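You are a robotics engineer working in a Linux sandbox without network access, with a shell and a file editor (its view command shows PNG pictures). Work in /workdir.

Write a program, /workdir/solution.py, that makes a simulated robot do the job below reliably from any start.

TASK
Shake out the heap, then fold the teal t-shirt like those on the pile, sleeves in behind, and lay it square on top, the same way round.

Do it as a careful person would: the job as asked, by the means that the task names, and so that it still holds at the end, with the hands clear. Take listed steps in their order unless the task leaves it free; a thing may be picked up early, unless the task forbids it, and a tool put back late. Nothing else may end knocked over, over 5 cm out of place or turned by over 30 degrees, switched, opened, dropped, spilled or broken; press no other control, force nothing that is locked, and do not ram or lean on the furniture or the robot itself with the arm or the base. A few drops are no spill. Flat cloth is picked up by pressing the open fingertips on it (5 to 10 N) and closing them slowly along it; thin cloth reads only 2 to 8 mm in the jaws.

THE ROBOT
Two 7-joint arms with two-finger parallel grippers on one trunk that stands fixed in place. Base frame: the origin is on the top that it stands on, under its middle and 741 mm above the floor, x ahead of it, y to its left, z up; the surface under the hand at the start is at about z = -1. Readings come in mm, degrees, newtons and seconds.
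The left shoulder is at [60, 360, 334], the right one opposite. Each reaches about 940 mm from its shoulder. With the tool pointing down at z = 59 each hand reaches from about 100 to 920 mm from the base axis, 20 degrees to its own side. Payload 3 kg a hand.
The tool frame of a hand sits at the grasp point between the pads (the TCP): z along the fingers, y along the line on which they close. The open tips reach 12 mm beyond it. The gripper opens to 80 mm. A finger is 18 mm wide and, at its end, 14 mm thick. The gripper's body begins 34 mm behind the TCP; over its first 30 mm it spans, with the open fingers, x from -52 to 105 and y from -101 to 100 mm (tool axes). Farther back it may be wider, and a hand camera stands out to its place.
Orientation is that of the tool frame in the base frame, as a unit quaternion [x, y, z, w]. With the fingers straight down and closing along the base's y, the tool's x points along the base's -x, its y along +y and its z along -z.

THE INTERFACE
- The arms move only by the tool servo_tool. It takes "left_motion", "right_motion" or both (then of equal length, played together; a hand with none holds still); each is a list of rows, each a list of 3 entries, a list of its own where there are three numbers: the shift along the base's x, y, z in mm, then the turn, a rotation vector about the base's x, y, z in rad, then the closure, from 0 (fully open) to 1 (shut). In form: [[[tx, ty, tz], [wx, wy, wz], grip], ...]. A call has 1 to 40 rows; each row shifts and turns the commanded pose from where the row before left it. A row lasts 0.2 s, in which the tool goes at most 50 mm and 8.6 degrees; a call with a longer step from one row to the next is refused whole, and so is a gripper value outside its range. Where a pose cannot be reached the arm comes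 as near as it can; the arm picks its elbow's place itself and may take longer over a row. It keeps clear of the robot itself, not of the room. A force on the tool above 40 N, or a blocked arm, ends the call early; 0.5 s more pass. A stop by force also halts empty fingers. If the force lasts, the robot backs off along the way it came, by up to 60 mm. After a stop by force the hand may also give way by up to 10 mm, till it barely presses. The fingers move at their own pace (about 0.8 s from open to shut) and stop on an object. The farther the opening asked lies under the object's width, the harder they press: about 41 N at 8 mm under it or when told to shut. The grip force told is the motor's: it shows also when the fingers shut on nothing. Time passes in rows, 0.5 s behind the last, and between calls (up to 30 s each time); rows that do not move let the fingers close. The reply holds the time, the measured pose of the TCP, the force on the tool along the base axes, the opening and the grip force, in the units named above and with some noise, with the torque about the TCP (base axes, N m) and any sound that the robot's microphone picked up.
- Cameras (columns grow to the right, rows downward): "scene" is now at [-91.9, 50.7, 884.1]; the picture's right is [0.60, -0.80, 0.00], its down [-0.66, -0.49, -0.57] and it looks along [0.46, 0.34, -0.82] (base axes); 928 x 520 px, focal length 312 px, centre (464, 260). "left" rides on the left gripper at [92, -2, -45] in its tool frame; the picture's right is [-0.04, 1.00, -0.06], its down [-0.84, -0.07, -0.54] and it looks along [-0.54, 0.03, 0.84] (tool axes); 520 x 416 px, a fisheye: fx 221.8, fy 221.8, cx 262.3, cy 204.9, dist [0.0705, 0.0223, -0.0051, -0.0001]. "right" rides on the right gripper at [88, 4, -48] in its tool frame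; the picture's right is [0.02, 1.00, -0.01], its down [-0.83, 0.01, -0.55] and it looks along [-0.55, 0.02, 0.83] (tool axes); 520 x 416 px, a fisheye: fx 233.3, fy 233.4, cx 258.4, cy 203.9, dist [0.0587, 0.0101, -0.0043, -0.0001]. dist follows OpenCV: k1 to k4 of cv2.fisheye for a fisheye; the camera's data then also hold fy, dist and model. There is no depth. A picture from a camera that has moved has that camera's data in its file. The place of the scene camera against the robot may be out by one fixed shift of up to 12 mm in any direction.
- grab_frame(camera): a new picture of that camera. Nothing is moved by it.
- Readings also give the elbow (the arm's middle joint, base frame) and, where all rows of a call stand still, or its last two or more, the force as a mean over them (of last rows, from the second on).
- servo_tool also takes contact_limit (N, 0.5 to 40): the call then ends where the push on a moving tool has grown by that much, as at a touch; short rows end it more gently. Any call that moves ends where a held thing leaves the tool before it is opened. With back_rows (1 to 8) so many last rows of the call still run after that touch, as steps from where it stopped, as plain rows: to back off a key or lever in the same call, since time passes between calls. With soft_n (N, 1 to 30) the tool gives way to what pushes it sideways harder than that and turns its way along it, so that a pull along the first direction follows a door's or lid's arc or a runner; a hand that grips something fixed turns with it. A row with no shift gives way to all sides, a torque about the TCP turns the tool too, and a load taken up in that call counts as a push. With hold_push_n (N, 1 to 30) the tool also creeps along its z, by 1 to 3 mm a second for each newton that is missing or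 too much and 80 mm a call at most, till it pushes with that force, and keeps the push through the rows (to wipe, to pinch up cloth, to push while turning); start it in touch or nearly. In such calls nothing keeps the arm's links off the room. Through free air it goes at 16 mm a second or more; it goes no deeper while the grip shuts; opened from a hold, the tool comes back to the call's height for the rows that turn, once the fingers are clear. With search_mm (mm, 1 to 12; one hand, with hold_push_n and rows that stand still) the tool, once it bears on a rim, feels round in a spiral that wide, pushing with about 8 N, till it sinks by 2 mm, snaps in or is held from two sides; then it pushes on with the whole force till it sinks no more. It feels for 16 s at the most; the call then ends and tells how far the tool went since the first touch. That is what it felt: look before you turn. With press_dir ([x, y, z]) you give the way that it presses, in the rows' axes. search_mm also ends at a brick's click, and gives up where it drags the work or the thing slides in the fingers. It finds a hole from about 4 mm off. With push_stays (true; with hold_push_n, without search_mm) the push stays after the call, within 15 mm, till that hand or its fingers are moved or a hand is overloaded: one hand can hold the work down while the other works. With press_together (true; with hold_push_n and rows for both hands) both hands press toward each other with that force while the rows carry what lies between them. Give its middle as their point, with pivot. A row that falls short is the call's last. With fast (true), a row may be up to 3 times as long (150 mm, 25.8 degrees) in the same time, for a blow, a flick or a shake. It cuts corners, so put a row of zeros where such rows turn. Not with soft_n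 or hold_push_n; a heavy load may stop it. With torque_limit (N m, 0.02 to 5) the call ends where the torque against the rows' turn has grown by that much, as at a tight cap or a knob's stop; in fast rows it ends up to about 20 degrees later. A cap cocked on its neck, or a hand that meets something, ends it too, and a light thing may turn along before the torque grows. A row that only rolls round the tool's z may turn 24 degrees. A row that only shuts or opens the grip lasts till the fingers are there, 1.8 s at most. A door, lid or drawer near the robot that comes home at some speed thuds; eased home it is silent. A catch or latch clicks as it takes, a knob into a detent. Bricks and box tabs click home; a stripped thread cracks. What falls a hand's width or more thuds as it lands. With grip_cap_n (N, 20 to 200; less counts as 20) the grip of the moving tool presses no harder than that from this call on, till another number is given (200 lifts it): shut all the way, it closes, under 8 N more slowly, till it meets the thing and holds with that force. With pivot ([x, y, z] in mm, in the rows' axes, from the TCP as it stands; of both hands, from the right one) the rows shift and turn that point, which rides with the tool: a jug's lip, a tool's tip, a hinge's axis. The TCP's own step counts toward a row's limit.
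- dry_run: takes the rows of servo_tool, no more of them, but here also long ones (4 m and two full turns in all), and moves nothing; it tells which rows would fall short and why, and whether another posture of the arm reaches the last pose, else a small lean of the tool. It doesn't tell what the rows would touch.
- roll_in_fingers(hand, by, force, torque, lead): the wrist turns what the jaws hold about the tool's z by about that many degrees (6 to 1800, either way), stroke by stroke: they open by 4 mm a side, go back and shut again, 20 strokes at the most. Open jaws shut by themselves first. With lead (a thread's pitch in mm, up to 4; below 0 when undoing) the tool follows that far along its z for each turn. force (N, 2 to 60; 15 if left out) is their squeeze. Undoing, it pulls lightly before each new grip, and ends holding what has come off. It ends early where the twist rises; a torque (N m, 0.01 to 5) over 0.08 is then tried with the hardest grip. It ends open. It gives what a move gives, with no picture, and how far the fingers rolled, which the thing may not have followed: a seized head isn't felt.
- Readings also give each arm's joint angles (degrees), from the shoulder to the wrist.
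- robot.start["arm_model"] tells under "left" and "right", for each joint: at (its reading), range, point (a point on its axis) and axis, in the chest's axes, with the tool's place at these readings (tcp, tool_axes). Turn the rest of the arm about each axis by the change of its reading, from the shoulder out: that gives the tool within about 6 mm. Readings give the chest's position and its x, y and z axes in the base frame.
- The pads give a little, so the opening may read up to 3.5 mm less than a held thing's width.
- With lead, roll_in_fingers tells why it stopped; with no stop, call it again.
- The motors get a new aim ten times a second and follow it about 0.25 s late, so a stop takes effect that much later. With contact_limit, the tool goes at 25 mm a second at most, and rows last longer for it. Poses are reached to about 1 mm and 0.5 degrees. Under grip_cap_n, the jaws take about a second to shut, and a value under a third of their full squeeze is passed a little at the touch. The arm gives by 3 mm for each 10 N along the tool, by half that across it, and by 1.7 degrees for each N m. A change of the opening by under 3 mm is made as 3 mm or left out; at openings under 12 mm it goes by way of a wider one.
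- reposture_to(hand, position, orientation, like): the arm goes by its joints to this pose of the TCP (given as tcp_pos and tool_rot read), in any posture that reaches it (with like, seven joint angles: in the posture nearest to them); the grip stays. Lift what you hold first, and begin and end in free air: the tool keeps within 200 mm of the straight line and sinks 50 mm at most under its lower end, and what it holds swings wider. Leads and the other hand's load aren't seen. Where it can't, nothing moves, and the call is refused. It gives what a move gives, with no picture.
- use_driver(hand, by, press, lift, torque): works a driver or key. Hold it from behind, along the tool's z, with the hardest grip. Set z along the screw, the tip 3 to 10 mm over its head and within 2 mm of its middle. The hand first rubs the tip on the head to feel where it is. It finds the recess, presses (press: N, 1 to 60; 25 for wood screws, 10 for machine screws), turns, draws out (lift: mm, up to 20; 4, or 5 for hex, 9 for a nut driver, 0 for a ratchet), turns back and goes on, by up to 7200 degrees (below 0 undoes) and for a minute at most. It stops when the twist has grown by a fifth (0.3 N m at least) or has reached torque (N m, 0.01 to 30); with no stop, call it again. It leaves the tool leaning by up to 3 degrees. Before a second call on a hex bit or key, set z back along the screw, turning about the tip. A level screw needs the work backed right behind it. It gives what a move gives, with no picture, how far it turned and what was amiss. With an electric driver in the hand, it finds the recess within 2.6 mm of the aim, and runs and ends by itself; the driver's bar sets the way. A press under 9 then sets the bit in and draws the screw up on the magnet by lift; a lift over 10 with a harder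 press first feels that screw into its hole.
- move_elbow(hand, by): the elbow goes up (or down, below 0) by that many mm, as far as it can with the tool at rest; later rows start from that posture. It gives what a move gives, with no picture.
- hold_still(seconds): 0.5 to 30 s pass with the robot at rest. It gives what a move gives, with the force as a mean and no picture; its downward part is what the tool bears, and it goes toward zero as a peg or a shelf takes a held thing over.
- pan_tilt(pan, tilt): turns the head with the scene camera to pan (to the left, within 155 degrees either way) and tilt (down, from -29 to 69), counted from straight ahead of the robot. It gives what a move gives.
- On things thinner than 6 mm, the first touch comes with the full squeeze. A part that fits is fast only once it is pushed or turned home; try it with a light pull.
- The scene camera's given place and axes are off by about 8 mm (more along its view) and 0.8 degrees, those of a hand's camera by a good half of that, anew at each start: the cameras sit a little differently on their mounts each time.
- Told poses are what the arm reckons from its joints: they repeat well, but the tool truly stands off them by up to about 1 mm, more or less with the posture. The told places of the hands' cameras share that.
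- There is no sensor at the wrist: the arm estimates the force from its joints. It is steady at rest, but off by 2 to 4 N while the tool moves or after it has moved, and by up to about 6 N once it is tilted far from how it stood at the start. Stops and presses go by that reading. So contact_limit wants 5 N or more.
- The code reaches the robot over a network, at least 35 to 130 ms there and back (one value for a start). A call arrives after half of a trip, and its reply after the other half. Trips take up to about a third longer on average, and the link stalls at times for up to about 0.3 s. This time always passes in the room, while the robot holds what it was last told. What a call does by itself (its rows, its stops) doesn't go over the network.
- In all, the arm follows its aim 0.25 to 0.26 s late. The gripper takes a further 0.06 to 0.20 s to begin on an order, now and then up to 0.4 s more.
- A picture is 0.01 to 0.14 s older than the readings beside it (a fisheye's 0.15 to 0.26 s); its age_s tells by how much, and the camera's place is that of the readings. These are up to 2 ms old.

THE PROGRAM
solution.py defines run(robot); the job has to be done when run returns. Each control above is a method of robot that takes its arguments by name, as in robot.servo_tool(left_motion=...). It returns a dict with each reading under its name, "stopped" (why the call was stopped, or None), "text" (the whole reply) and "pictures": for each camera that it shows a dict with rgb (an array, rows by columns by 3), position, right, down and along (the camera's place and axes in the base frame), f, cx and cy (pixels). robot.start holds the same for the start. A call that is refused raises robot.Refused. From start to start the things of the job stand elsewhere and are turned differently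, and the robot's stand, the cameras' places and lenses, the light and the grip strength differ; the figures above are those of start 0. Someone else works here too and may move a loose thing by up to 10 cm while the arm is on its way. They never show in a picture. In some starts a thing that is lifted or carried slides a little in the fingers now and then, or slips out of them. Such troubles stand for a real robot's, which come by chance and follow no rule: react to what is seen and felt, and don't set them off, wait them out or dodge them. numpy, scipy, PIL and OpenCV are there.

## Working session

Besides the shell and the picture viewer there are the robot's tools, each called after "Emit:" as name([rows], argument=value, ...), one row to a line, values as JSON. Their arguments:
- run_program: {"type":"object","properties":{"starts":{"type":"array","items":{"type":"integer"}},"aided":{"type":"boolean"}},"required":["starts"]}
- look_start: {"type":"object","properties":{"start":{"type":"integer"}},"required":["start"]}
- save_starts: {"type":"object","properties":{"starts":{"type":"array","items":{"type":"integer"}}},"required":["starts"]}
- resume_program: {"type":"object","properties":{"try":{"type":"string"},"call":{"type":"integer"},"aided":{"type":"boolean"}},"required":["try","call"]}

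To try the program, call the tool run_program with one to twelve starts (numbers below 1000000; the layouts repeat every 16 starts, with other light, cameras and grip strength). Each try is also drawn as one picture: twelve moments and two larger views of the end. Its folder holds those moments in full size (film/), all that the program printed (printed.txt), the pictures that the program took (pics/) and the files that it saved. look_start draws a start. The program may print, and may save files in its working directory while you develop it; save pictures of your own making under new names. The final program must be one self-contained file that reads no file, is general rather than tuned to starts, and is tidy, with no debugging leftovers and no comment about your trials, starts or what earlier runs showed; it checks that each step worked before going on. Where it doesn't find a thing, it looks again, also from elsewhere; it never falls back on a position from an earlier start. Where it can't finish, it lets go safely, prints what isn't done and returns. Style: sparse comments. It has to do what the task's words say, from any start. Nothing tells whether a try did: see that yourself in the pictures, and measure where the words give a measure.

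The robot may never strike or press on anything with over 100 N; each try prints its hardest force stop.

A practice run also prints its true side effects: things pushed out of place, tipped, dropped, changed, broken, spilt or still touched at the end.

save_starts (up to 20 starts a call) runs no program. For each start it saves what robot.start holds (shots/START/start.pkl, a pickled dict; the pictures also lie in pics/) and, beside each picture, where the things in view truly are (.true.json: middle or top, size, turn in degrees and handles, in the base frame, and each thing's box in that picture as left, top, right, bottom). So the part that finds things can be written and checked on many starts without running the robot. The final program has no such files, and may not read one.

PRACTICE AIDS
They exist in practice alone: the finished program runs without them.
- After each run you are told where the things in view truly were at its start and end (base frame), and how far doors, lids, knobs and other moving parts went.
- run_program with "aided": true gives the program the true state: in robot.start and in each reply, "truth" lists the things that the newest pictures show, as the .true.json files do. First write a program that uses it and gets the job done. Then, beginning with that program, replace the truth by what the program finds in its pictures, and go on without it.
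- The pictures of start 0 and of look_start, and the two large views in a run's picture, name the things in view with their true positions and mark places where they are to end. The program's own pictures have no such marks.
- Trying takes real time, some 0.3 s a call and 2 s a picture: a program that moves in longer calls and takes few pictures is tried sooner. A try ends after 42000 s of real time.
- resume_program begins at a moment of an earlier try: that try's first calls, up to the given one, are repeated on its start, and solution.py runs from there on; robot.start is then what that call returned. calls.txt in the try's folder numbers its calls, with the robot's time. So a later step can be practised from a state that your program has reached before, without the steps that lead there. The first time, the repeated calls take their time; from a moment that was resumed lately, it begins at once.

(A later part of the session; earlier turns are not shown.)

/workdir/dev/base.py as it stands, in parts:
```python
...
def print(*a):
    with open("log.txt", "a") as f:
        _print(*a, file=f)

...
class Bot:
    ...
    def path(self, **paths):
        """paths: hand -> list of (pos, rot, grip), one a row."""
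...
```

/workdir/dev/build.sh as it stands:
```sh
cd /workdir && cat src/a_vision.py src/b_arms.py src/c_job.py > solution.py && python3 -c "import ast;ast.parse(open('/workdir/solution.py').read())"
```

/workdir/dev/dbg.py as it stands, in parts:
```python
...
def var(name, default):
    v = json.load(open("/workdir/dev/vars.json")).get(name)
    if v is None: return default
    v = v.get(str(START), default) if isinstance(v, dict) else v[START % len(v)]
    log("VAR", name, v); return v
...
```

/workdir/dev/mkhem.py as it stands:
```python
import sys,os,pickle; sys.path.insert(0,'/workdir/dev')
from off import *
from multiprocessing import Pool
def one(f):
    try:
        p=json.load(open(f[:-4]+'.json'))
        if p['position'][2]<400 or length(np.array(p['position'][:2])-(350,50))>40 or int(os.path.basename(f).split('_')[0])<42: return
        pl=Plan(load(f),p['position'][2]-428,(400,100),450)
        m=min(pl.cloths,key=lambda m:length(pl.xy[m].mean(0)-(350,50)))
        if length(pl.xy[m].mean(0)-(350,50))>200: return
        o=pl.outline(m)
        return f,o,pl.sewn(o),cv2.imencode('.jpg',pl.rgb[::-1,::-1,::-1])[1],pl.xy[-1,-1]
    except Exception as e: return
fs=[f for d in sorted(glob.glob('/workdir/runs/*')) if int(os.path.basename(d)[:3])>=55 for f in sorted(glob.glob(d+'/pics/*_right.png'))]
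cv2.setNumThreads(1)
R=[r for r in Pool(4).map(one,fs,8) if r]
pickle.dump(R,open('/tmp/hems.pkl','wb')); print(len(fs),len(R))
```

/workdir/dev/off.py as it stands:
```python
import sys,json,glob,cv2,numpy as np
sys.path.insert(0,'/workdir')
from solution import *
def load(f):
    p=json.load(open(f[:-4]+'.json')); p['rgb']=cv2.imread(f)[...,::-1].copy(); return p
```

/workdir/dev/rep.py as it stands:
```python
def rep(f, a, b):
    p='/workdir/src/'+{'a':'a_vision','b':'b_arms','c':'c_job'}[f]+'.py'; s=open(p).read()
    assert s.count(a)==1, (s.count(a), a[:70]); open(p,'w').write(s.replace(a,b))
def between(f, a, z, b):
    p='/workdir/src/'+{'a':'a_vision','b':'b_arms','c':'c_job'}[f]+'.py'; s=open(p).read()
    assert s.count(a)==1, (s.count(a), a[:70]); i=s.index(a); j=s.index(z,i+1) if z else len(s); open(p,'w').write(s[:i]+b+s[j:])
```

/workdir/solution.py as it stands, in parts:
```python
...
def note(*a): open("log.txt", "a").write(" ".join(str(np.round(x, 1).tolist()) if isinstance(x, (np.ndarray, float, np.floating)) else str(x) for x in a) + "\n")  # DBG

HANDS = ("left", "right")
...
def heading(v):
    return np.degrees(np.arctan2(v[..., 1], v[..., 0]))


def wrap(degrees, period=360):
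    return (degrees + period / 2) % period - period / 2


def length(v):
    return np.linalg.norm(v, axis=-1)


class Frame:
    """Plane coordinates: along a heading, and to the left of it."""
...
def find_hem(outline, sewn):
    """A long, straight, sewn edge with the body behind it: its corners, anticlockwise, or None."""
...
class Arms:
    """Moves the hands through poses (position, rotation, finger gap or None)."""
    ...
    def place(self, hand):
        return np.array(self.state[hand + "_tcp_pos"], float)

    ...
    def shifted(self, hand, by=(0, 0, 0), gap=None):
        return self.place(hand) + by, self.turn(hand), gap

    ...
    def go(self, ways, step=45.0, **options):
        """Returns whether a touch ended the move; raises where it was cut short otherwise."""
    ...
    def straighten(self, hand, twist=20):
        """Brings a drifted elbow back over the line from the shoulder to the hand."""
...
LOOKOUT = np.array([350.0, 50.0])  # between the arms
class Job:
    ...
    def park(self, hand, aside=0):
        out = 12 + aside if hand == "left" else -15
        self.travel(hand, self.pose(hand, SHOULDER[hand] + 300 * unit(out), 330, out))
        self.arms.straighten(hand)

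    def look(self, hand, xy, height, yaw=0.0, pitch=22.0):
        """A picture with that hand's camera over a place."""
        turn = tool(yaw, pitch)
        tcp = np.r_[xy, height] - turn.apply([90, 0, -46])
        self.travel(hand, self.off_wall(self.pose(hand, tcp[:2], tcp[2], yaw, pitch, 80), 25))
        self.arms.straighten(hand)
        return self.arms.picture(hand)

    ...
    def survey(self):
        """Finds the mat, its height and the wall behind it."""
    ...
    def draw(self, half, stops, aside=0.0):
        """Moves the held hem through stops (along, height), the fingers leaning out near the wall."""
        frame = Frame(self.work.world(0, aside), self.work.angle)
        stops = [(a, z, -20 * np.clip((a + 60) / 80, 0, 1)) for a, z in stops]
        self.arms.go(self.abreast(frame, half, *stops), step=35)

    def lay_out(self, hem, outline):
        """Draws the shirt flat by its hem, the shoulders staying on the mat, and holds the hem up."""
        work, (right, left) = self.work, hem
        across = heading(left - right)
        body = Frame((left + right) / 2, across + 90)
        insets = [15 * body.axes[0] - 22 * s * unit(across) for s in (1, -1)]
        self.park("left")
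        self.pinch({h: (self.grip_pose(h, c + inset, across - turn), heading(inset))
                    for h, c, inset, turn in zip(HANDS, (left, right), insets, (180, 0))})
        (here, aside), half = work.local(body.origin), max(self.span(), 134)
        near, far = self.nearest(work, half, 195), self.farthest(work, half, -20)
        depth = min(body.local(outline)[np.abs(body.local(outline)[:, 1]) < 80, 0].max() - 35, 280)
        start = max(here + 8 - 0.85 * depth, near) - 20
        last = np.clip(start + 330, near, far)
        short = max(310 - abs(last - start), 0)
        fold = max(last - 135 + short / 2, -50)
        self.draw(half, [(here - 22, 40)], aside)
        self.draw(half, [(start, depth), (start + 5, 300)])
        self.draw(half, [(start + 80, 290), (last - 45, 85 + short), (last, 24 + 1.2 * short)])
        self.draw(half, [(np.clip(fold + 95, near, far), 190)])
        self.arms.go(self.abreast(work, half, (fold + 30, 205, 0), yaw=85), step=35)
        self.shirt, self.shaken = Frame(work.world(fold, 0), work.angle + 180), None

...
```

View /tmp/b.png

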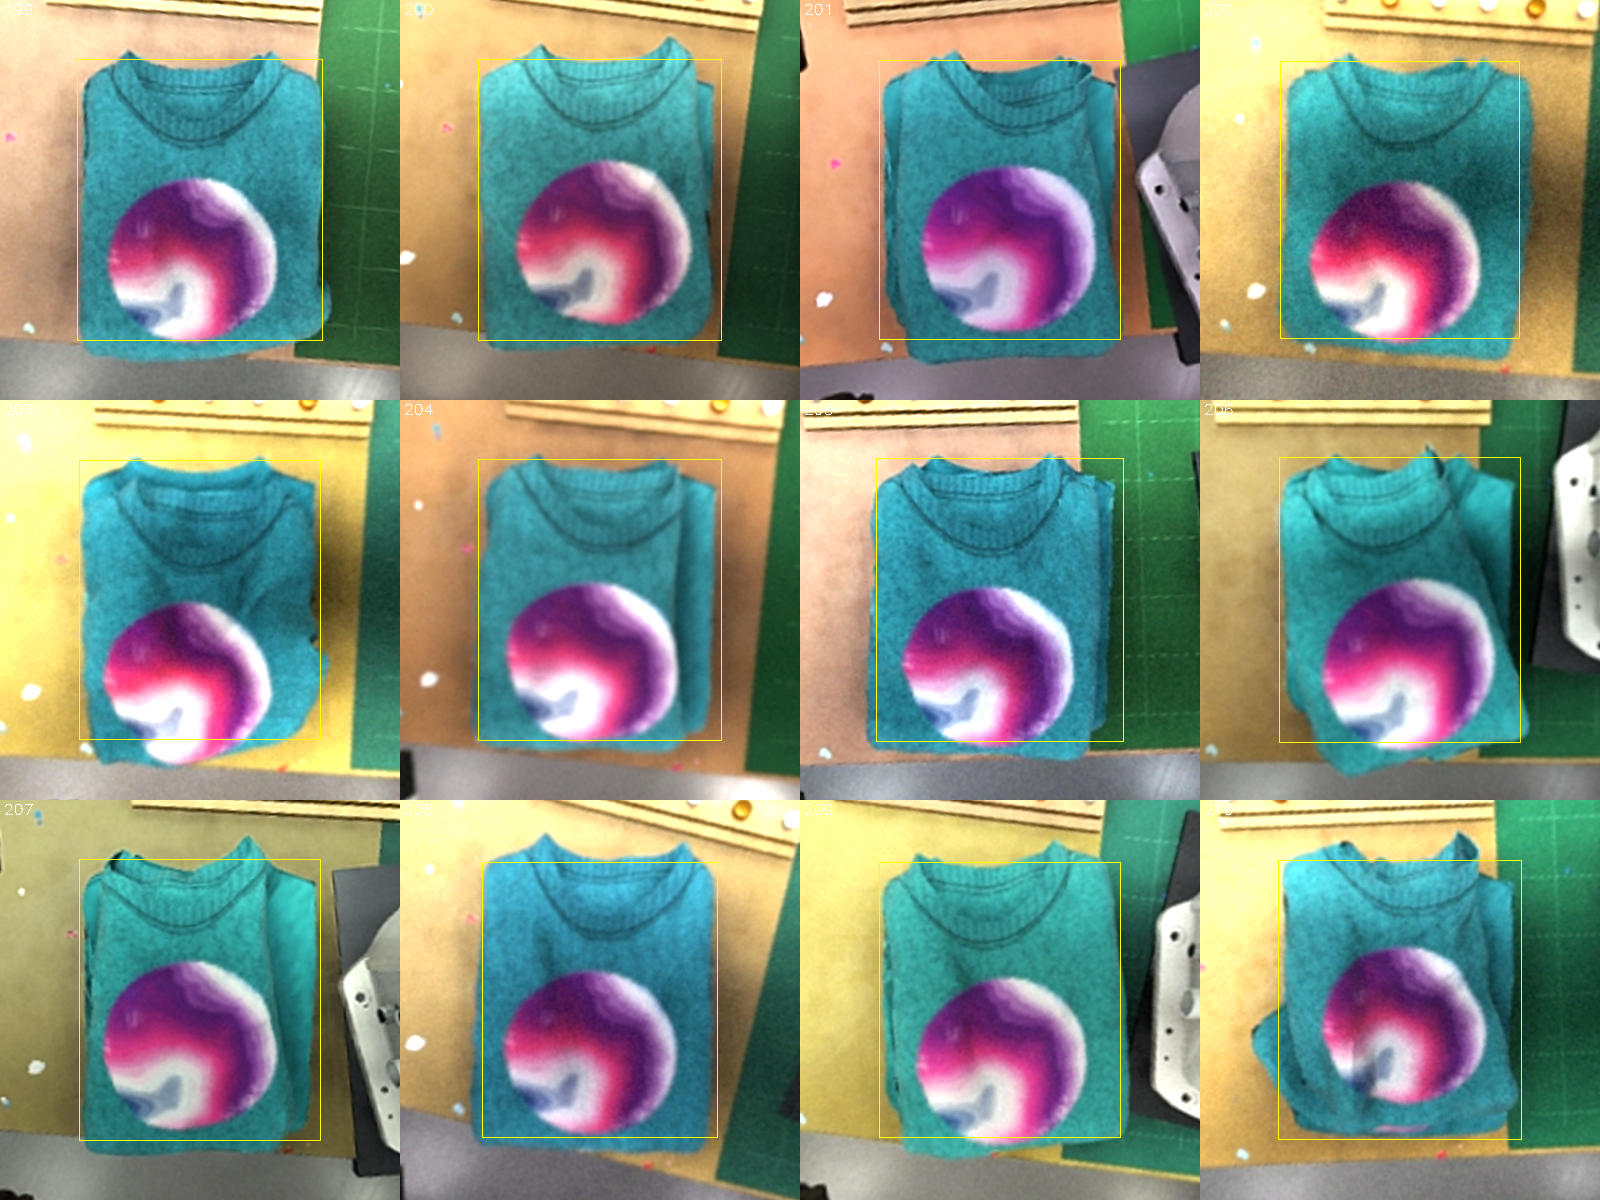

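View /tmp/a.png

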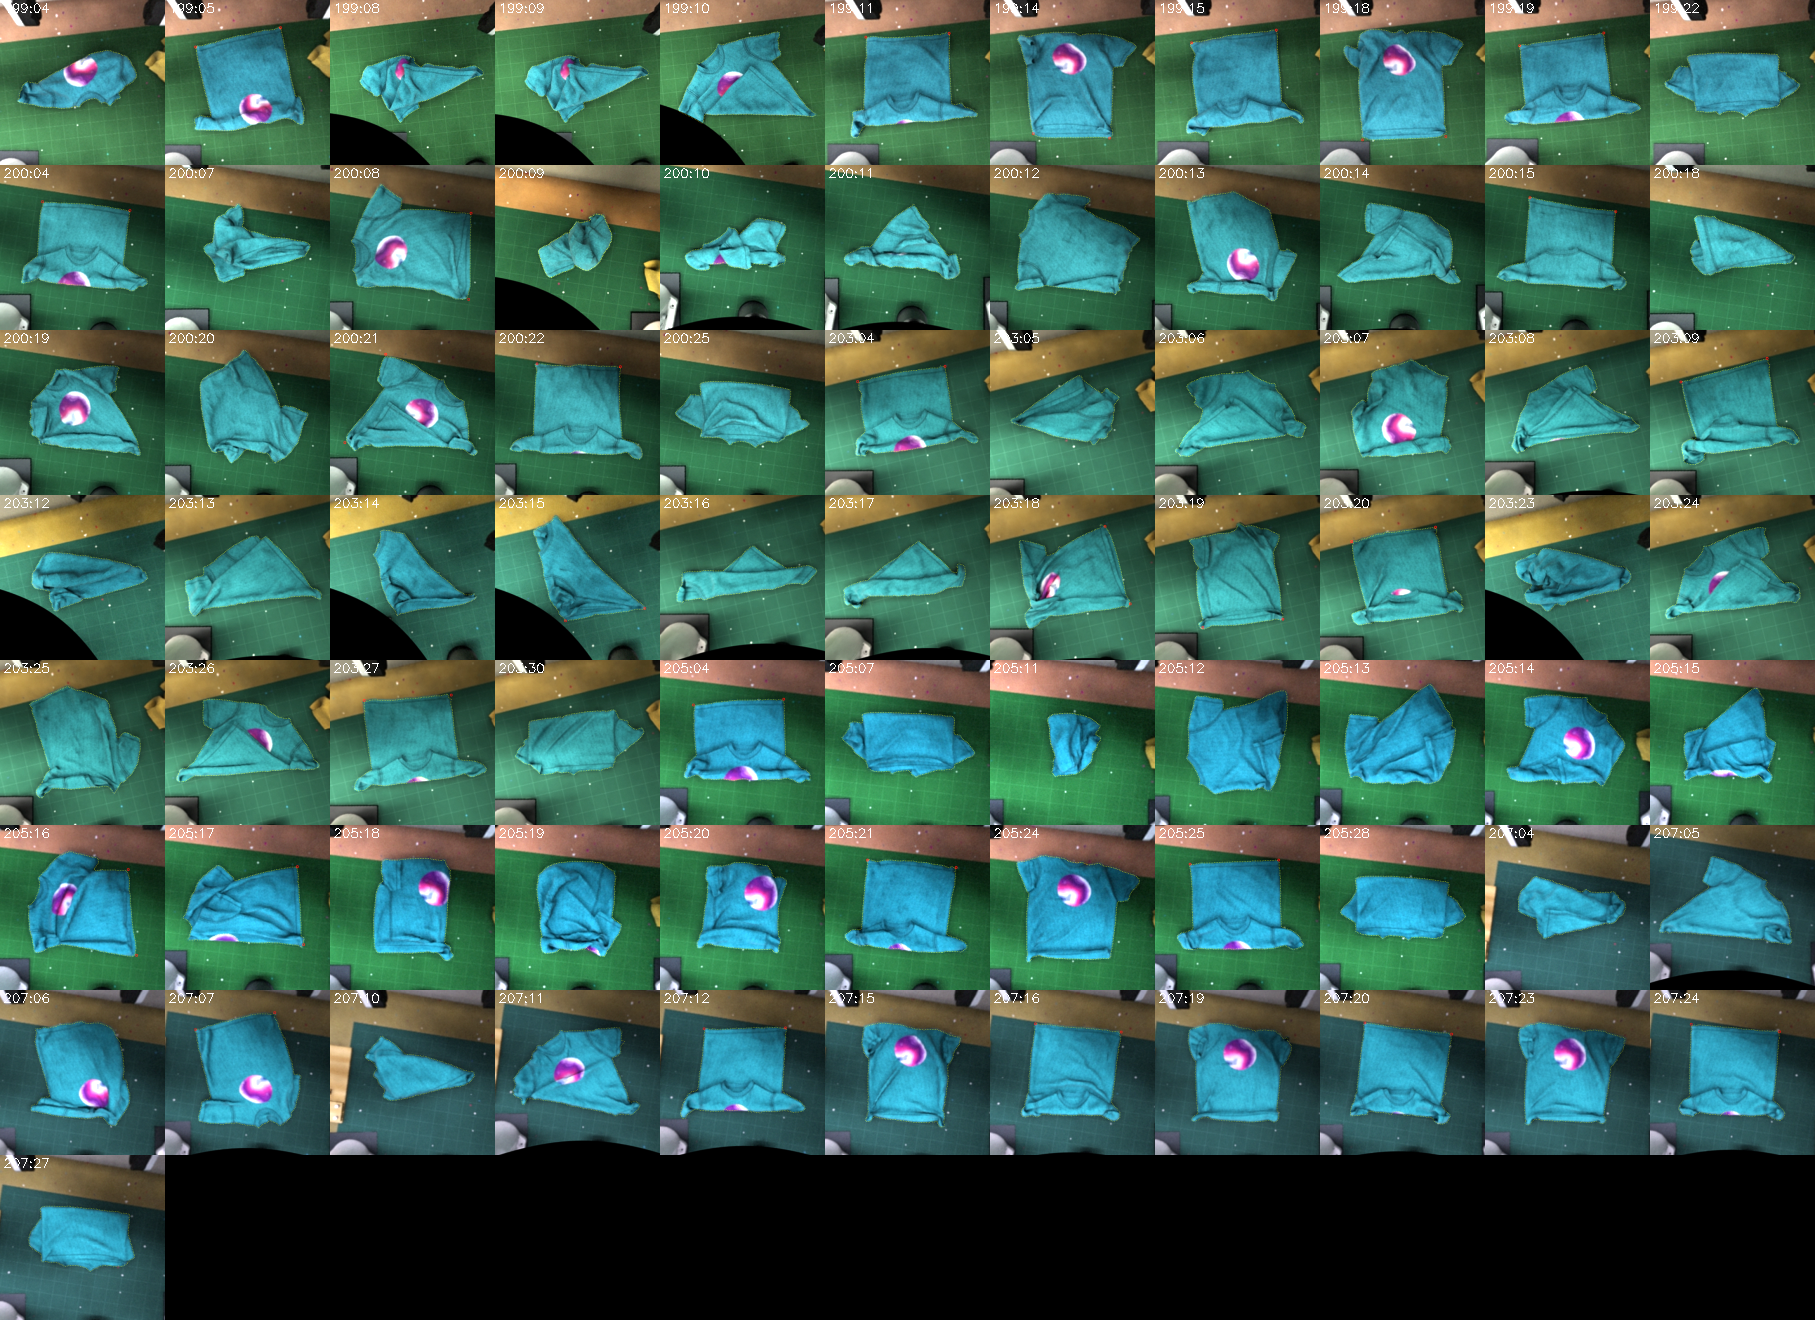

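```bash
cd /workdir && python3 dev/mkhem.py && cat > dev/ext.py <<'E'
import sys,os,pickle; sys.path.insert(0,'/workdir/dev')
from off import *
R=pickle.load(open('/tmp/hems.pkl','rb')); out=[]; ims=[]
for r in R:
    run=r[0].split('/')[3]
    if int(run[:3])<77: continue
    h=find_hem(r[1],r[2])
    if h is None or abs(wrap(heading(h[1]-h[0])-90))>30: continue
    o=r[1]; ext=length(o[o[:,1].argmax()]-o[o[:,1].argmin()])
    out.append((run.replace('start',''),int(ext)))
    if run.startswith('094'):
        im=cv2.imdecode(r[3],1); im=np.clip(im*np.clip(170/np.percentile(im[...,1],90),1,2.5),0,255).astype('u1')
        P=lambda p:tuple(int(v) for v in ((r[4]-p)/1.5)[::-1])
        im=cv2.getRectSubPix(im,(360,130),P(np.array([o[:,0].min()+80,(o[:,1].min()+o[:,1].max())/2])))
        cv2.putText(im,run[-3:]+' %d'%ext,(2,12),0,.45,(255,255,255)); ims.append(im)
print(sorted(e for n,e in out if n[:3] in('077','082','088')))
while len(ims)%5: ims.append(ims[0]*0)
cv2.imwrite('/tmp/a.png',np.vstack([np.hstack(ims[i:i+5]) for i in range(0,len(ims),5)]))
E
python3 dev/ext.py; for s in 200 202 204 206; do echo == $s; grep -B6 -A12 'SETBACK an arm fell' runs/094_start$s/log.txt | grep -vE '^\s+(~|\^)' | cut -c1-210 | grep -vE 'truth|File "solution.py", line [0-9]+, in (run|fold_hem)'; done
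```

```text
2273 896
[408, 422, 435, 435, 437, 440, 441, 442, 442, 444, 446, 447, 448, 448, 450, 450, 451, 452, 454, 455, 455, 455, 456, 456, 458, 461, 464, 465, 465, 467, 468, 469, 481, 482, 486]
== 200
left_contact_force: [1.9, -1.5, -1.2]
left_moment: [-0.03, 0.01, -0.06]
left_finger_gap: 3.3
left_grip_force: 41.6
left_joint angles: [54.7, -30.3, -11.0, 144.2, -5.7, 65.8, 51.4]
left_elbow: [21.0, 441.9, 647
SETBACK an arm fell short of its pose Traceback (most recent call last):
    steps[at][0]()
    self.spread()
  File "solution.py", line 874, in spread
    self.shake_out()
  File "solution.py", line 785, in shake_out
    arms.go(self.abreast(self.work, max(self.span(), 140), (-110, 430, 0)))
== 202
left_moment: [0.06, -0.2, 0.11]
left_finger_gap: 3.4
left_grip_force: 28.7
left_joint angles: [150.0, 59.9, -123.8, 158.0, 48.7, 72.4, -7.9]
left_elbow: [-122.9, 175.0, 532.2]

SETBACK an arm fell short of its pose Traceback (most recent call last):
    steps[at][0]()
    self.spread()
  File "solution.py", line 859, in spread
    self.lay_out(hem, outline)
  File "solution.py", line 825, in lay_out
    self.draw(half, [(start + 80, 290), (last - 45, 85 + short), (last, 24 + 1.2 * short)])
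== 204
left_moment: [0.2, -0.05, -0.11]
left_finger_gap: 2.9
left_grip_force: 34.3
left_joint angles: [29.9, 4.4, 10.5, 146.9, -2.3, 28.6, -69.5]
left_elbow: [144.2, 295.1, 642.9]
r
SETBACK an arm fell short of its pose Traceback (most recent call last):
    steps[at][0]()
    self.spread()
  File "solution.py", line 874, in spread
    self.shake_out()
  File "solution.py", line 784, in shake_out
    self.rise(*HANDS, by=170)
== 206
left_contact_force: [-2.4, -5.9, 0.6]
left_moment: [0.08, -0.24, 0.04]
left_finger_gap: 3.4
left_grip_force: 37.9
left_joint angles: [107.4, 60.5, -75.0, 142.2, 92.5, 43.0, -32.7]
left_elbow: [49.9, 63.9, 471.0
SETBACK an arm fell short of its pose Traceback (most recent call last):
    steps[at][0]()
    self.spread()
  File "solution.py", line 859, in spread
    self.lay_out(hem, outline)
  File "solution.py", line 825, in lay_out
    self.draw(half, [(start + 80, 290), (last - 45, 85 + short), (last, 24 + 1.2 * short)])
```

View /tmp/a.png

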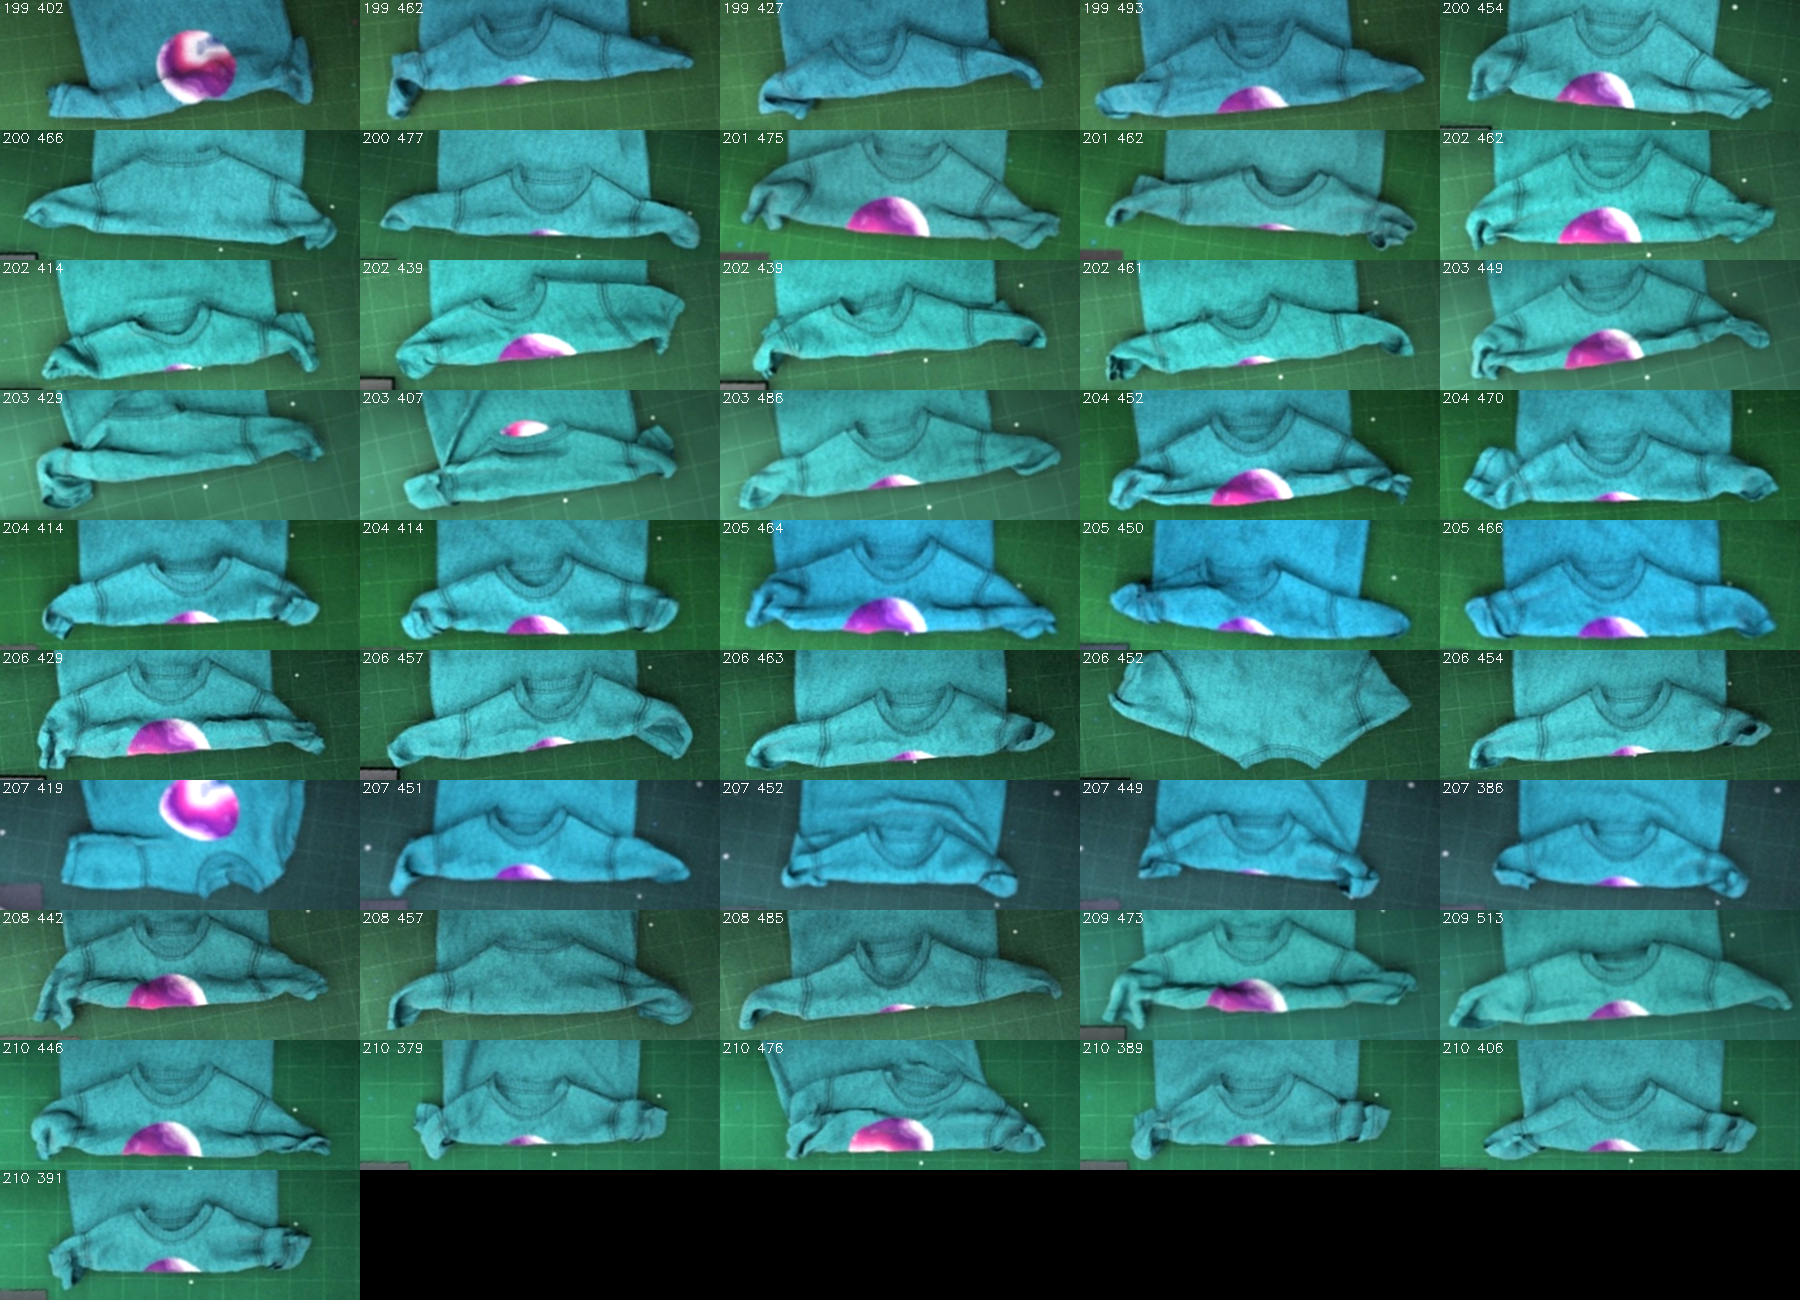

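```bash
cd /workdir && sed -n 25,43p dev/dbg.py; for s in 202 206; do echo == $s; grep -E '^work' runs/094_start$s/log.txt | head -3;  grep -B22 'SETBACK an arm fell' runs/094_start$s/log.txt | grep -v truth| cut -c1-230 | head -16; echo first; grep -m1 -B12 '^collar' runs/094_start$s/log.txt | grep -v truth | cut -c1-230; done
```

```text
def show(tag, pl, marks=()):
    im = pl.rgb[::-1, ::-1].copy()
    P = lambda p: tuple(int(v) for v in ((pl.xy[-1, -1] - np.array(p[:2])) / 1.5 + .5)[::-1])
    for c in pl.cloths:
        for p in pl.outline(c)[::6]: cv2.circle(im, P(p), 0, (255, 255, 0), -1)
    for m in marks: cv2.circle(im, P(m), 3, (255, 0, 0), 1)
    if tag in ("shirt", "halved", "packet", "side") and pl.cloths:
        c = P(min((pl.xy[m].mean(0) for m in pl.cloths), key=lambda m: np.linalg.norm(m - (400, 100)))); im = cv2.getRectSubPix(im, (400, 400) if tag != "packet" else (220, 220), c)
    N[0] += 1; cv2.imwrite("dbg_%02d_%s.png" % (N[0], tag), im[..., ::-1])
def pile(tag, job, pl):
    g = np.arange(150, -150, -.75); T, S = np.meshgrid(g, g, indexing="ij")
    ij = ((job.pile.world(T, S) - pl.xy[0, 0]) / 1.5).astype(np.float32)
    im = cv2.remap(pl.rgb, ij[..., 1], ij[..., 0], cv2.INTER_CUBIC)
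    q = lambda s, t: (int((150 - s) / .75), int((150 - t) / .75))
    cv2.rectangle(im, q(job.wide / 2, job.long / 2), q(-job.wide / 2, -job.long / 2), (255, 255, 0), 1)
    N[0] += 1; cv2.imwrite("dbg_%02d_%s.png" % (N[0], tag), im[..., ::-1])
def keep(tag, *a):
    N[0] += 1; pickle.dump(a, open("keep_%02d_%s.pkl" % (N[0], tag), "wb"))
COUNT = {}; VARS = json.load(open("/workdir/dev/vars.json")); _moved = moved
== 202
work [500.0, 74.5]
work [500.0, 74.5]
work [500.0, 74.5]
  .shake_out<spread t=1226/7577 l[211, 253, 20] g46.2 f[-2, 3, 4] q[9, 13, 21, 168, -12, 34, 46] r[234, -137, 20] g46.2 f[0, 0, 0] q[59, 13, -4, 168, 11, 7, 41] 
  .rise<shake_out t=1228/7590 l[212, 254, 120] g46.3 f[0, 0, 3] q[10, -14, 28, 169, 7, 60, 32] r[235, -138, 120] g46.3 f[-2, 0, 1] q[63, -13, -12, 169, -5, 36, 52] 
  .travel<park t=1231/7593 l[354, 422, 321] g46.3 f[-3, 0, 2] q[-10, -46, -2, 161, -2, 66, 2] 
  .travel<look t=1234/7595 r[416, 51, 344] g79.9 f[-1, 1, 0] q[59, 8, -17, 105, 17, 84, 38] 
work [500.0, 74.5]
  .travel<pinch t=1238/7599 r[516, -43, 75] g44.0 f[0, 1, 0] q[44, 26, -9, 125, 8, 29, -64] 
  .travel<pinch t=1242/7601 l[500, 236, 74] g43.3 f[-2, 0, 1] q[14, 16, 1, 145, 0, 19, -67] 
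  .pinch<lay_out t=1244/7619 l[481, 234, 6] g3.2 f[0, 0, 1] q[16, 26, 0, 145, -2, 8, -64] r[495, -44, 7] g3.1 f[2, 1, 0] q[43, 34, -6, 126, 10, 19, -64] 
  .draw<lay_out t=1248/7655 l[493, 234, 30] g3.4 f[-2, -4, 1] q[29, 26, -2, 149, 39, -11, -9] r[509, -42, 31] g3.2 f[0, 2, -2] q[70, 37, -26, 130, 40, 6, 7] 
  .draw<lay_out t=1251/7701 l[270, 199, 292] g3.4 f[-2, -3, 2] q[159, 82, -130, 164, 50, 92, -5] r[286, -77, 291] g3.2 f[0, 4, -2] q[161, 67, -119, 150, 55, 83, 3] 
  .draw<lay_out t=1253/7718 l[356, 206, 270] g3.4 f[-2, -4, 2] q[150, 60, -124, 158, 49, 72, -8] r[385, -71, 256] g3.2 f[-1, 3, 1] q[140, 62, -106, 142, 61, 76, -5] 
t: 1252.6
left_tcp_pos: [356.0, 205.6, 270.0]
left_tool_rot: [-0.028, 1.0, 0.0, 0.01]
left_contact_force: [-2.0, -4.5, 1.5]
left_moment: [0.06, -0.2, 0.11]
first
work [500.0, 74.5]
  .travel<pinch t=108/495 r[483, -34, 76] g44.0 f[-2, 0, 2] q[31, 24, 6, 130, -6, 26, -52] 
  .travel<pinch t=112/498 l[466, 242, 76] g42.8 f[-1, 0, 4] q[16, 12, 0, 151, 1, 17, -71] 
  .pinch<lay_out t=115/520 l[446, 241, 6] g3.4 f[0, 0, 4] q[18, 24, 0, 152, -1, 4, -68] r[464, -35, 6] g2.9 f[1, 0, 2] q[33, 33, 4, 130, -8, 18, -49] 
  .draw<lay_out t=118/555 l[459, 242, 30] g3.4 f[0, -2, 1] q[35, 22, -9, 152, 36, -1, -7] r[476, -33, 30] g2.8 f[0, 3, 0] q[61, 32, -18, 133, 20, 12, 23] 
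  .draw<lay_out t=121/586 l[260, 199, 290] g3.4 f[1, -4, 0] q[66, -61, -27, 169, -25, 71, 64] r[277, -78, 290] g2.8 f[0, 1, -1] q[77, -34, -24, 156, -16, 57, 62] 
  .draw<lay_out t=124/619 l[569, 216, 15] g3.4 f[-1, -2, 3] q[32, 35, -13, 138, 4, -11, 21] r[585, -58, 15] g2.8 f[0, 2, 0] q[51, 42, -18, 123, 9, 1, 27] 
  .draw<lay_out t=126/634 l[536, 214, 179] g3.4 f[-1, -2, 1] q[78, 4, -62, 149, -18, 10, 38] r[552, -61, 180] g2.8 f[0, 1, 0] q[71, 16, -38, 134, -2, 17, 34] 
  .lay_out<spread t=129/659 l[474, 212, 195] g3.4 f[0, 0, 2] q[83, -12, -65, 147, -17, 40, -49] r[488, -65, 196] g2.7 f[0, 1, 2] q[52, 7, -18, 132, 3, 41, -55] 
collar False [array([199.33904434,   7.80264089]), array([200.2660441,  -0.3806953])] [233.1, 242.9]
== 206
work [500.0, 67.0]
work [500.0, 67.0]
work [500.0, 67.0]
  .shake_out<spread t=614/4545 l[218, 262, 20] g46.4 f[2, -3, 1] q[38, 12, -5, 168, 3, 34, 33] r[238, -158, 19] g46.2 f[-1, -1, 0] q[43, 12, 4, 168, -7, 12, 51] 
  .rise<shake_out t=615/4556 l[218, 262, 120] g46.4 f[0, -1, 0] q[37, -12, -6, 169, -2, 60, 36] r[238, -159, 119] g46.2 f[1, 1, -1] q[41, -13, 9, 169, 3, 40, 44] 
  .travel<park t=618/4559 l[354, 422, 320] g46.4 f[0, -4, 0] q[13, -50, -24, 160, -19, 69, 17] 
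straighten left [13.2, -50.0, -23.5, 160.1, -18.9, 68.6, 16.9] [-11.8, -46.2, -0.2, 160.8, -0.1, 65.5, 0.2]
  .travel<look t=622/4562 r[416, 50, 345] g80.0 f[0, -1, -1] q[39, 8, 5, 104, 14, 84, 40] 
work [500.0, 65.5]
  .travel<pinch t=628/4566 r[515, -82, 76] g44.0 f[-1, -1, 0] q[24, 24, 7, 130, -6, 27, -59] 
  .travel<pinch t=632/4569 l[493, 193, 76] g43.5 f[0, -2, 0] q[15, 16, 6, 144, -5, 20, -61] 
  .pinch<lay_out t=635/4590 l[474, 193, 7] g3.2 f[1, -1, 2] q[17, 27, 3, 144, -7, 9, -58] r[495, -83, 6] g3.4 f[0, 1, 0] q[26, 32, 5, 131, -9, 17, -55] 
  .draw<lay_out t=638/4618 l[490, 194, 30] g3.4 f[0, -6, -1] q[41, 27, -10, 147, 33, -7, 2] r[504, -81, 30] g3.5 f[-3, 5, 0] q[58, 32, -19, 136, 23, 2, 16] 
  .draw<lay_out t=641/4648 l[267, 191, 290] g3.5 f[-1, -6, 0] q[160, 82, -129, 164, 50, 92, -5] r[281, -85, 291] g3.5 f[-2, 5, -1] q[91, -40, -39, 155, -27, 62, 71] 
  .draw<lay_out t=644/4671 l[512, 205, 104] g3.4 f[-2, -6, 1] q[107, 60, -75, 142, 92, 43, -33] r[531, -71, 99] g3.5 f[-1, 3, 1] q[73, 27, -35, 136, 27, 8, 14] 
t: 644.1
left_tcp_pos: [511.7, 204.7, 103.5]
left_tool_rot: [-0.023, 0.988, 0.005, 0.151]
left_contact_force: [-2.4, -5.9, 0.6]
first
work [500.0, 67.0]
  .travel<pinch t=102/534 r[461, -44, 75] g44.0 f[-3, 0, 0] q[33, 21, 5, 134, -5, 25, -54] 
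  .travel<pinch t=107/536 l[434, 223, 75] g43.3 f[0, -2, 0] q[19, 9, 1, 156, 1, 14, -65] 
  .pinch<lay_out t=110/560 l[413, 220, 6] g2.3 f[1, -1, -1] q[22, 22, 0, 156, -1, 2, -62] r[442, -46, 6] g3.2 f[1, -1, -1] q[35, 31, 4, 135, -8, 14, -51] 
  .draw<lay_out t=113/593 l[434, 222, 30] g2.4 f[-3, -1, -2] q[40, 20, -13, 153, 29, 9, 2] r[448, -44, 31] g3.2 f[-2, 2, 0] q[56, 28, -14, 135, 20, 18, 22] 
  .draw<lay_out t=116/626 l[244, 189, 291] g2.4 f[-2, -3, 0] q[59, -59, -16, 170, -15, 69, 59] r[257, -79, 290] g3.1 f[0, 3, -3] q[70, -36, -15, 158, -11, 57, 61] 
  .draw<lay_out t=119/662 l[570, 205, 14] g2.4 f[-1, -3, 1] q[35, 36, -19, 137, -17, -10, 42] r[584, -62, 15] g3.2 f[-1, 0, 2] q[48, 41, -16, 123, -3, 1, 36] 
  .draw<lay_out t=121/680 l[538, 204, 181] g2.4 f[0, -4, 0] q[46, 3, -30, 148, -25, 12, 43] r[552, -65, 181] g3.2 f[-1, 2, -1] q[61, 14, -30, 134, -11, 17, 40] 
  .lay_out<spread t=124/705 l[473, 200, 196] g2.4 f[-1, -2, 0] q[47, -6, -26, 147, -4, 38, -58] r[487, -68, 195] g3.2 f[2, -1, 0] q[43, 6, -9, 133, 2, 40, -55] 
collar False [array([196.38213503,  17.12593043]), array([202.73609613,   4.94202294])] [214.5, 250.0]
```

```bash
cd /workdir && cat > dev/qs.py <<'E'
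import glob,re,numpy as np
rows=[]
for d in sorted(glob.glob('runs/0[789]*')):
    try: L=open(d+'/log.txt').read().splitlines()
    except: continue
    for i,l in enumerate(L):
        if re.match(r'\s+\.pinch<(fold_hem|lay_out)',l):
            nxt=[x for x in L[i+1:i+9] if re.match(r'\s+\.',x)][:5]
            if len(nxt)<3 or '.draw<' not in nxt[0]: continue
            Q=[[eval(q) for q in re.findall(r'q(\[[^\]]*\])',x)] for x in nxt]
            if any(len(q)!=2 for q in Q[:3]): continue
            x=eval(re.search(r' l(\[[^\]]*\])',nxt[0])[1])
            rows.append((d[5:].replace('start',''),x[:2],Q[0][0][2],Q[0][0][5],Q[0][1][2],Q[0][1][5],[q[0][2] for q in Q[1:] if len(q)==2],[q[1][2] for q in Q[1:] if len(q)==2]))
rows.sort(key=lambda r:r[1][0])
print(len(rows))
for r in rows:
    if r[1][0]>472 or min(r[6]+r[7])<-66: print(*r)
print(np.percentile([r[1][0] for r in rows if r[0][:3]<'093'],[0,10,50,90,100]))
E
python3 dev/qs.py
```

```text
102
082_154 [461, 225] -10 -1 -18 11 [-28, -13, -64, -67] [-27, -18, -41, -21]
077_112 [464, 270] -8 -2 -9 13 [-30, -9, -69, -70] [-7, -13, -18, 5]
094_205 [473, 194] -14 5 -10 10 [-22, -14, -40, -30] [-5, -21, -15, -2]
088_183 [474, 310] 0 -6 -22 16 [-29, -3, -63, -65] [-31, -23, -40, -17]
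078_119 [475, 301] -2 -7 16 21 [-26, -4, -55, -56] [36, 9, 22, 50]
077_119 [476, 302] -1 -7 14 21 [-26, -4, -56, -51] [34, 10, 21, 49]
088_176 [476, 284] -1 -7 -13 11 [-32, -134, -102, -85] [-10, -14, -21, 2]
094_210 [476, 198] -22 5 -20 9 [-29, -13, -58, -51] [-27, -19, -44, -26]
094_210 [476, 194] -18 3 -12 7 [-30, -12, -65, -60] [-8, -18, -18, -3]
094_210 [476, 192] -13 1 -16 7 [-27, -13, -55, -48] [-16, -19, -31, -15]
082_155 [477, 303] 7 -11 -12 11 [-132, -64, -88, -98] [-5, -13, -15, 9]
094_202 [477, 236] -14 -1 -18 8 [-130, -61, -86, -96] [-22, -17, -35, -14]
094_203 [478, 292] 4 -11 -15 9 [-133, -61, -88, -100] [-16, -16, -26, -3]
094_207 [479, 186] -16 5 -19 9 [-25, -11, -47, -36] [-24, -21, -43, -28]
094_204 [480, 192] -13 -1 -19 7 [-31, -11, -70, -73] [-29, -19, -46, -28]
077_123 [482, 316] 12 -15 -12 10 [-131, -64, -87, -98] [-6, -13, -14, 10]
094_209 [482, 211] -10 -4 -19 6 [-128, -59, -84, -94] [-30, -18, -46, -27]
094_208 [484, 202] -14 -3 -22 7 [-35, -133, -100, -84] [-37, -24, -46, -27]
094_204 [485, 180] -15 -1 -15 3 [-30, -10, -70, -72] [-14, -16, -28, -11]
093_187 [486, 286] 6 -13 -14 9 [-131, -63, -87, -98] [-10, -16, -21, 3]
093_193 [488, 160] -24 3 -15 0 [-129, -61, -86, -94] [-16, -16, -31, -13]
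094_203 [488, 275] 16 -15 -23 8 [-132, -52, -85, -106] [-39, -23, -46, -26]
094_206 [489, 196] -12 -6 -16 1 [-130, -62, -86, -95] [-20, -16, -34, -14]
093_197 [490, 171] -13 0 -19 5 [-30, -12, -55, -43] [-28, -20, -49, -31]
094_206 [490, 194] -10 -7 -19 2 [-129, -75] [-39, -35]
094_202 [492, 234] -1 -10 -17 3 [-131, -62, -86, -96] [-18, -17, -29, -9]
094_202 [493, 234] -2 -11 -26 6 [-130, -124] [-119, -106]
093_191 [494, 168] -13 -1 -18 3 [-28, -10, -54, -43] [-19, -21, -34, -20]
093_193 [494, 175] -14 -4 -17 -1 [-129, -62, -86, -93] [-25, -17, -40, -22]
094_199 [495, 305] 9 -13 -26 12 [-133, -51, -82, -99] [-41, -26, -46, -27]
094_201 [497, 167] -15 0 -21 3 [-30, -11, -59, -49] [-35, -21, -60, -44]
093_194 [498, 180] -14 -4 -21 2 [-33, -10, -69, -69] [-37, -20, -58, -40]
094_207 [498, 180] -12 -1 -18 3 [-30, -10, -55, -45] [-19, -21, -36, -22]
094_207 [501, 157] -14 -2 -20 1 [-31, -11, -56, -46] [-29, -20, -53, -36]
094_200 [503, 170] -13 -2 -20 1 [-34, -9, -58, -47] [-25, -21, -42, -25]
094_207 [504, 163] -12 -3 -27 4 [-36, -128, -100, -86] [-121, -59, -83, -89]
094_203 [506, 278] -11 -18 -21 3 [-132, -65, -88, -98] [-16, -17, -26, -3]
093_194 [510, 226] 6 -12 -22 3 [-128, -62, -86, -95] [-27, -20, -44, -27]
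093_195 [512, 194] -7 -8 -23 -1 [-130, -51, -78, -88] [-37, -22, -54, -36]
094_208 [514, 236] 19 -20 -21 1 [-32, -10, -63, -61] [-20, -18, -30, -8]
094_199 [516, 299] 14 -19 -27 7 [-133, -52, -80, -94] [-45, -29, -47, -27]
094_207 [516, 232] -2 -9 -21 5 [-34, -12, -62, -54] [-22, -21, -39, -24]
093_192 [522, 255] 14 -18 -25 3 [-130, -63, -87, -94] [-51, -120, -103, -93]
094_199 [526, 259] 7 -17 -21 3 [-133, -62, -85, -93] [-18, -17, -26, -3]
094_199 [529, 286] 10 -17 -25 6 [-132, -54, -80, -91] [-38, -25, -41, -20]
094_206 [573, 174] -19 -4 -16 -1 [7, -2, 10, 24] [-7, -14, -12, 11]
[431.  439.1 449.  474.9 482. ]
```

```bash
cd /workdir && python3 - <<'E'
import sys,json; sys.path.insert(0,'dev')
from rep import *
rep('c','''        self.draw(half, [(start, depth), (start + 5, 300)])
''','''        if dbg.var("mid", 1):
            share = dbg.var("share", 0.3)
            self.draw(half, [(here - 22 + share * (start - here + 22), 40 + share * (depth - 40))], (1 - share) * aside)
            for hand in HANDS:  # or the elbows would swing round behind the shoulders
                self.arms.straighten(hand, 0) if dbg.var("mid", 1) == 1 else setattr(self.arms, "state", self.robot.move_elbow(hand=hand, by=100))
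                note("mid", self.arms.place(hand), self.arms.state[hand + "_joint angles"])  # DBG
        self.draw(half, [(start, depth), (start + 5, 300)])
''')
json.dump({"mid":[0,1,1,2],"share":[.3,.3,.45,.3]},open('dev/vars.json','w'))
E
bash dev/build.sh; grep -n "def var" -A6 dev/dbg.py; cat >> solution.py <<'E'


def run(robot):
    job = Job(robot); job.survey()
    Arms.holds = lambda s, h: s.asked[h] == 0
    for wy, x, aside in ((70, 530, -10), (140, 560, 20), (35, 545, 0), (100, 480, 0)):
        job.work = Frame((500, wy), 3)
        hem = [np.array([x, wy + aside + s * 160.0]) for s in (-1, 1)]
        job.park("left"); job.look("right", LOOKOUT, 430)
        try:
            job.lay_out(hem, np.array([[x - 330.0, wy + aside]]))
        except Setback as e:
            note("FAILED", e)
        job.arms.go({h: [job.arms.shifted(h, gap=80)] for h in HANDS})
E
```

```text
6:def var(name, default):
7-    v = json.load(open("/workdir/dev/vars.json")).get(name)
8-    if v is None: return default
9-    v = v.get(str(START), default) if isinstance(v, dict) else v[START % len(v)]
10-    log("VAR", name, v); return v
11-def fmt(t):
12-    c, a = FRAME[0], np.radians(FRAME[1])
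```

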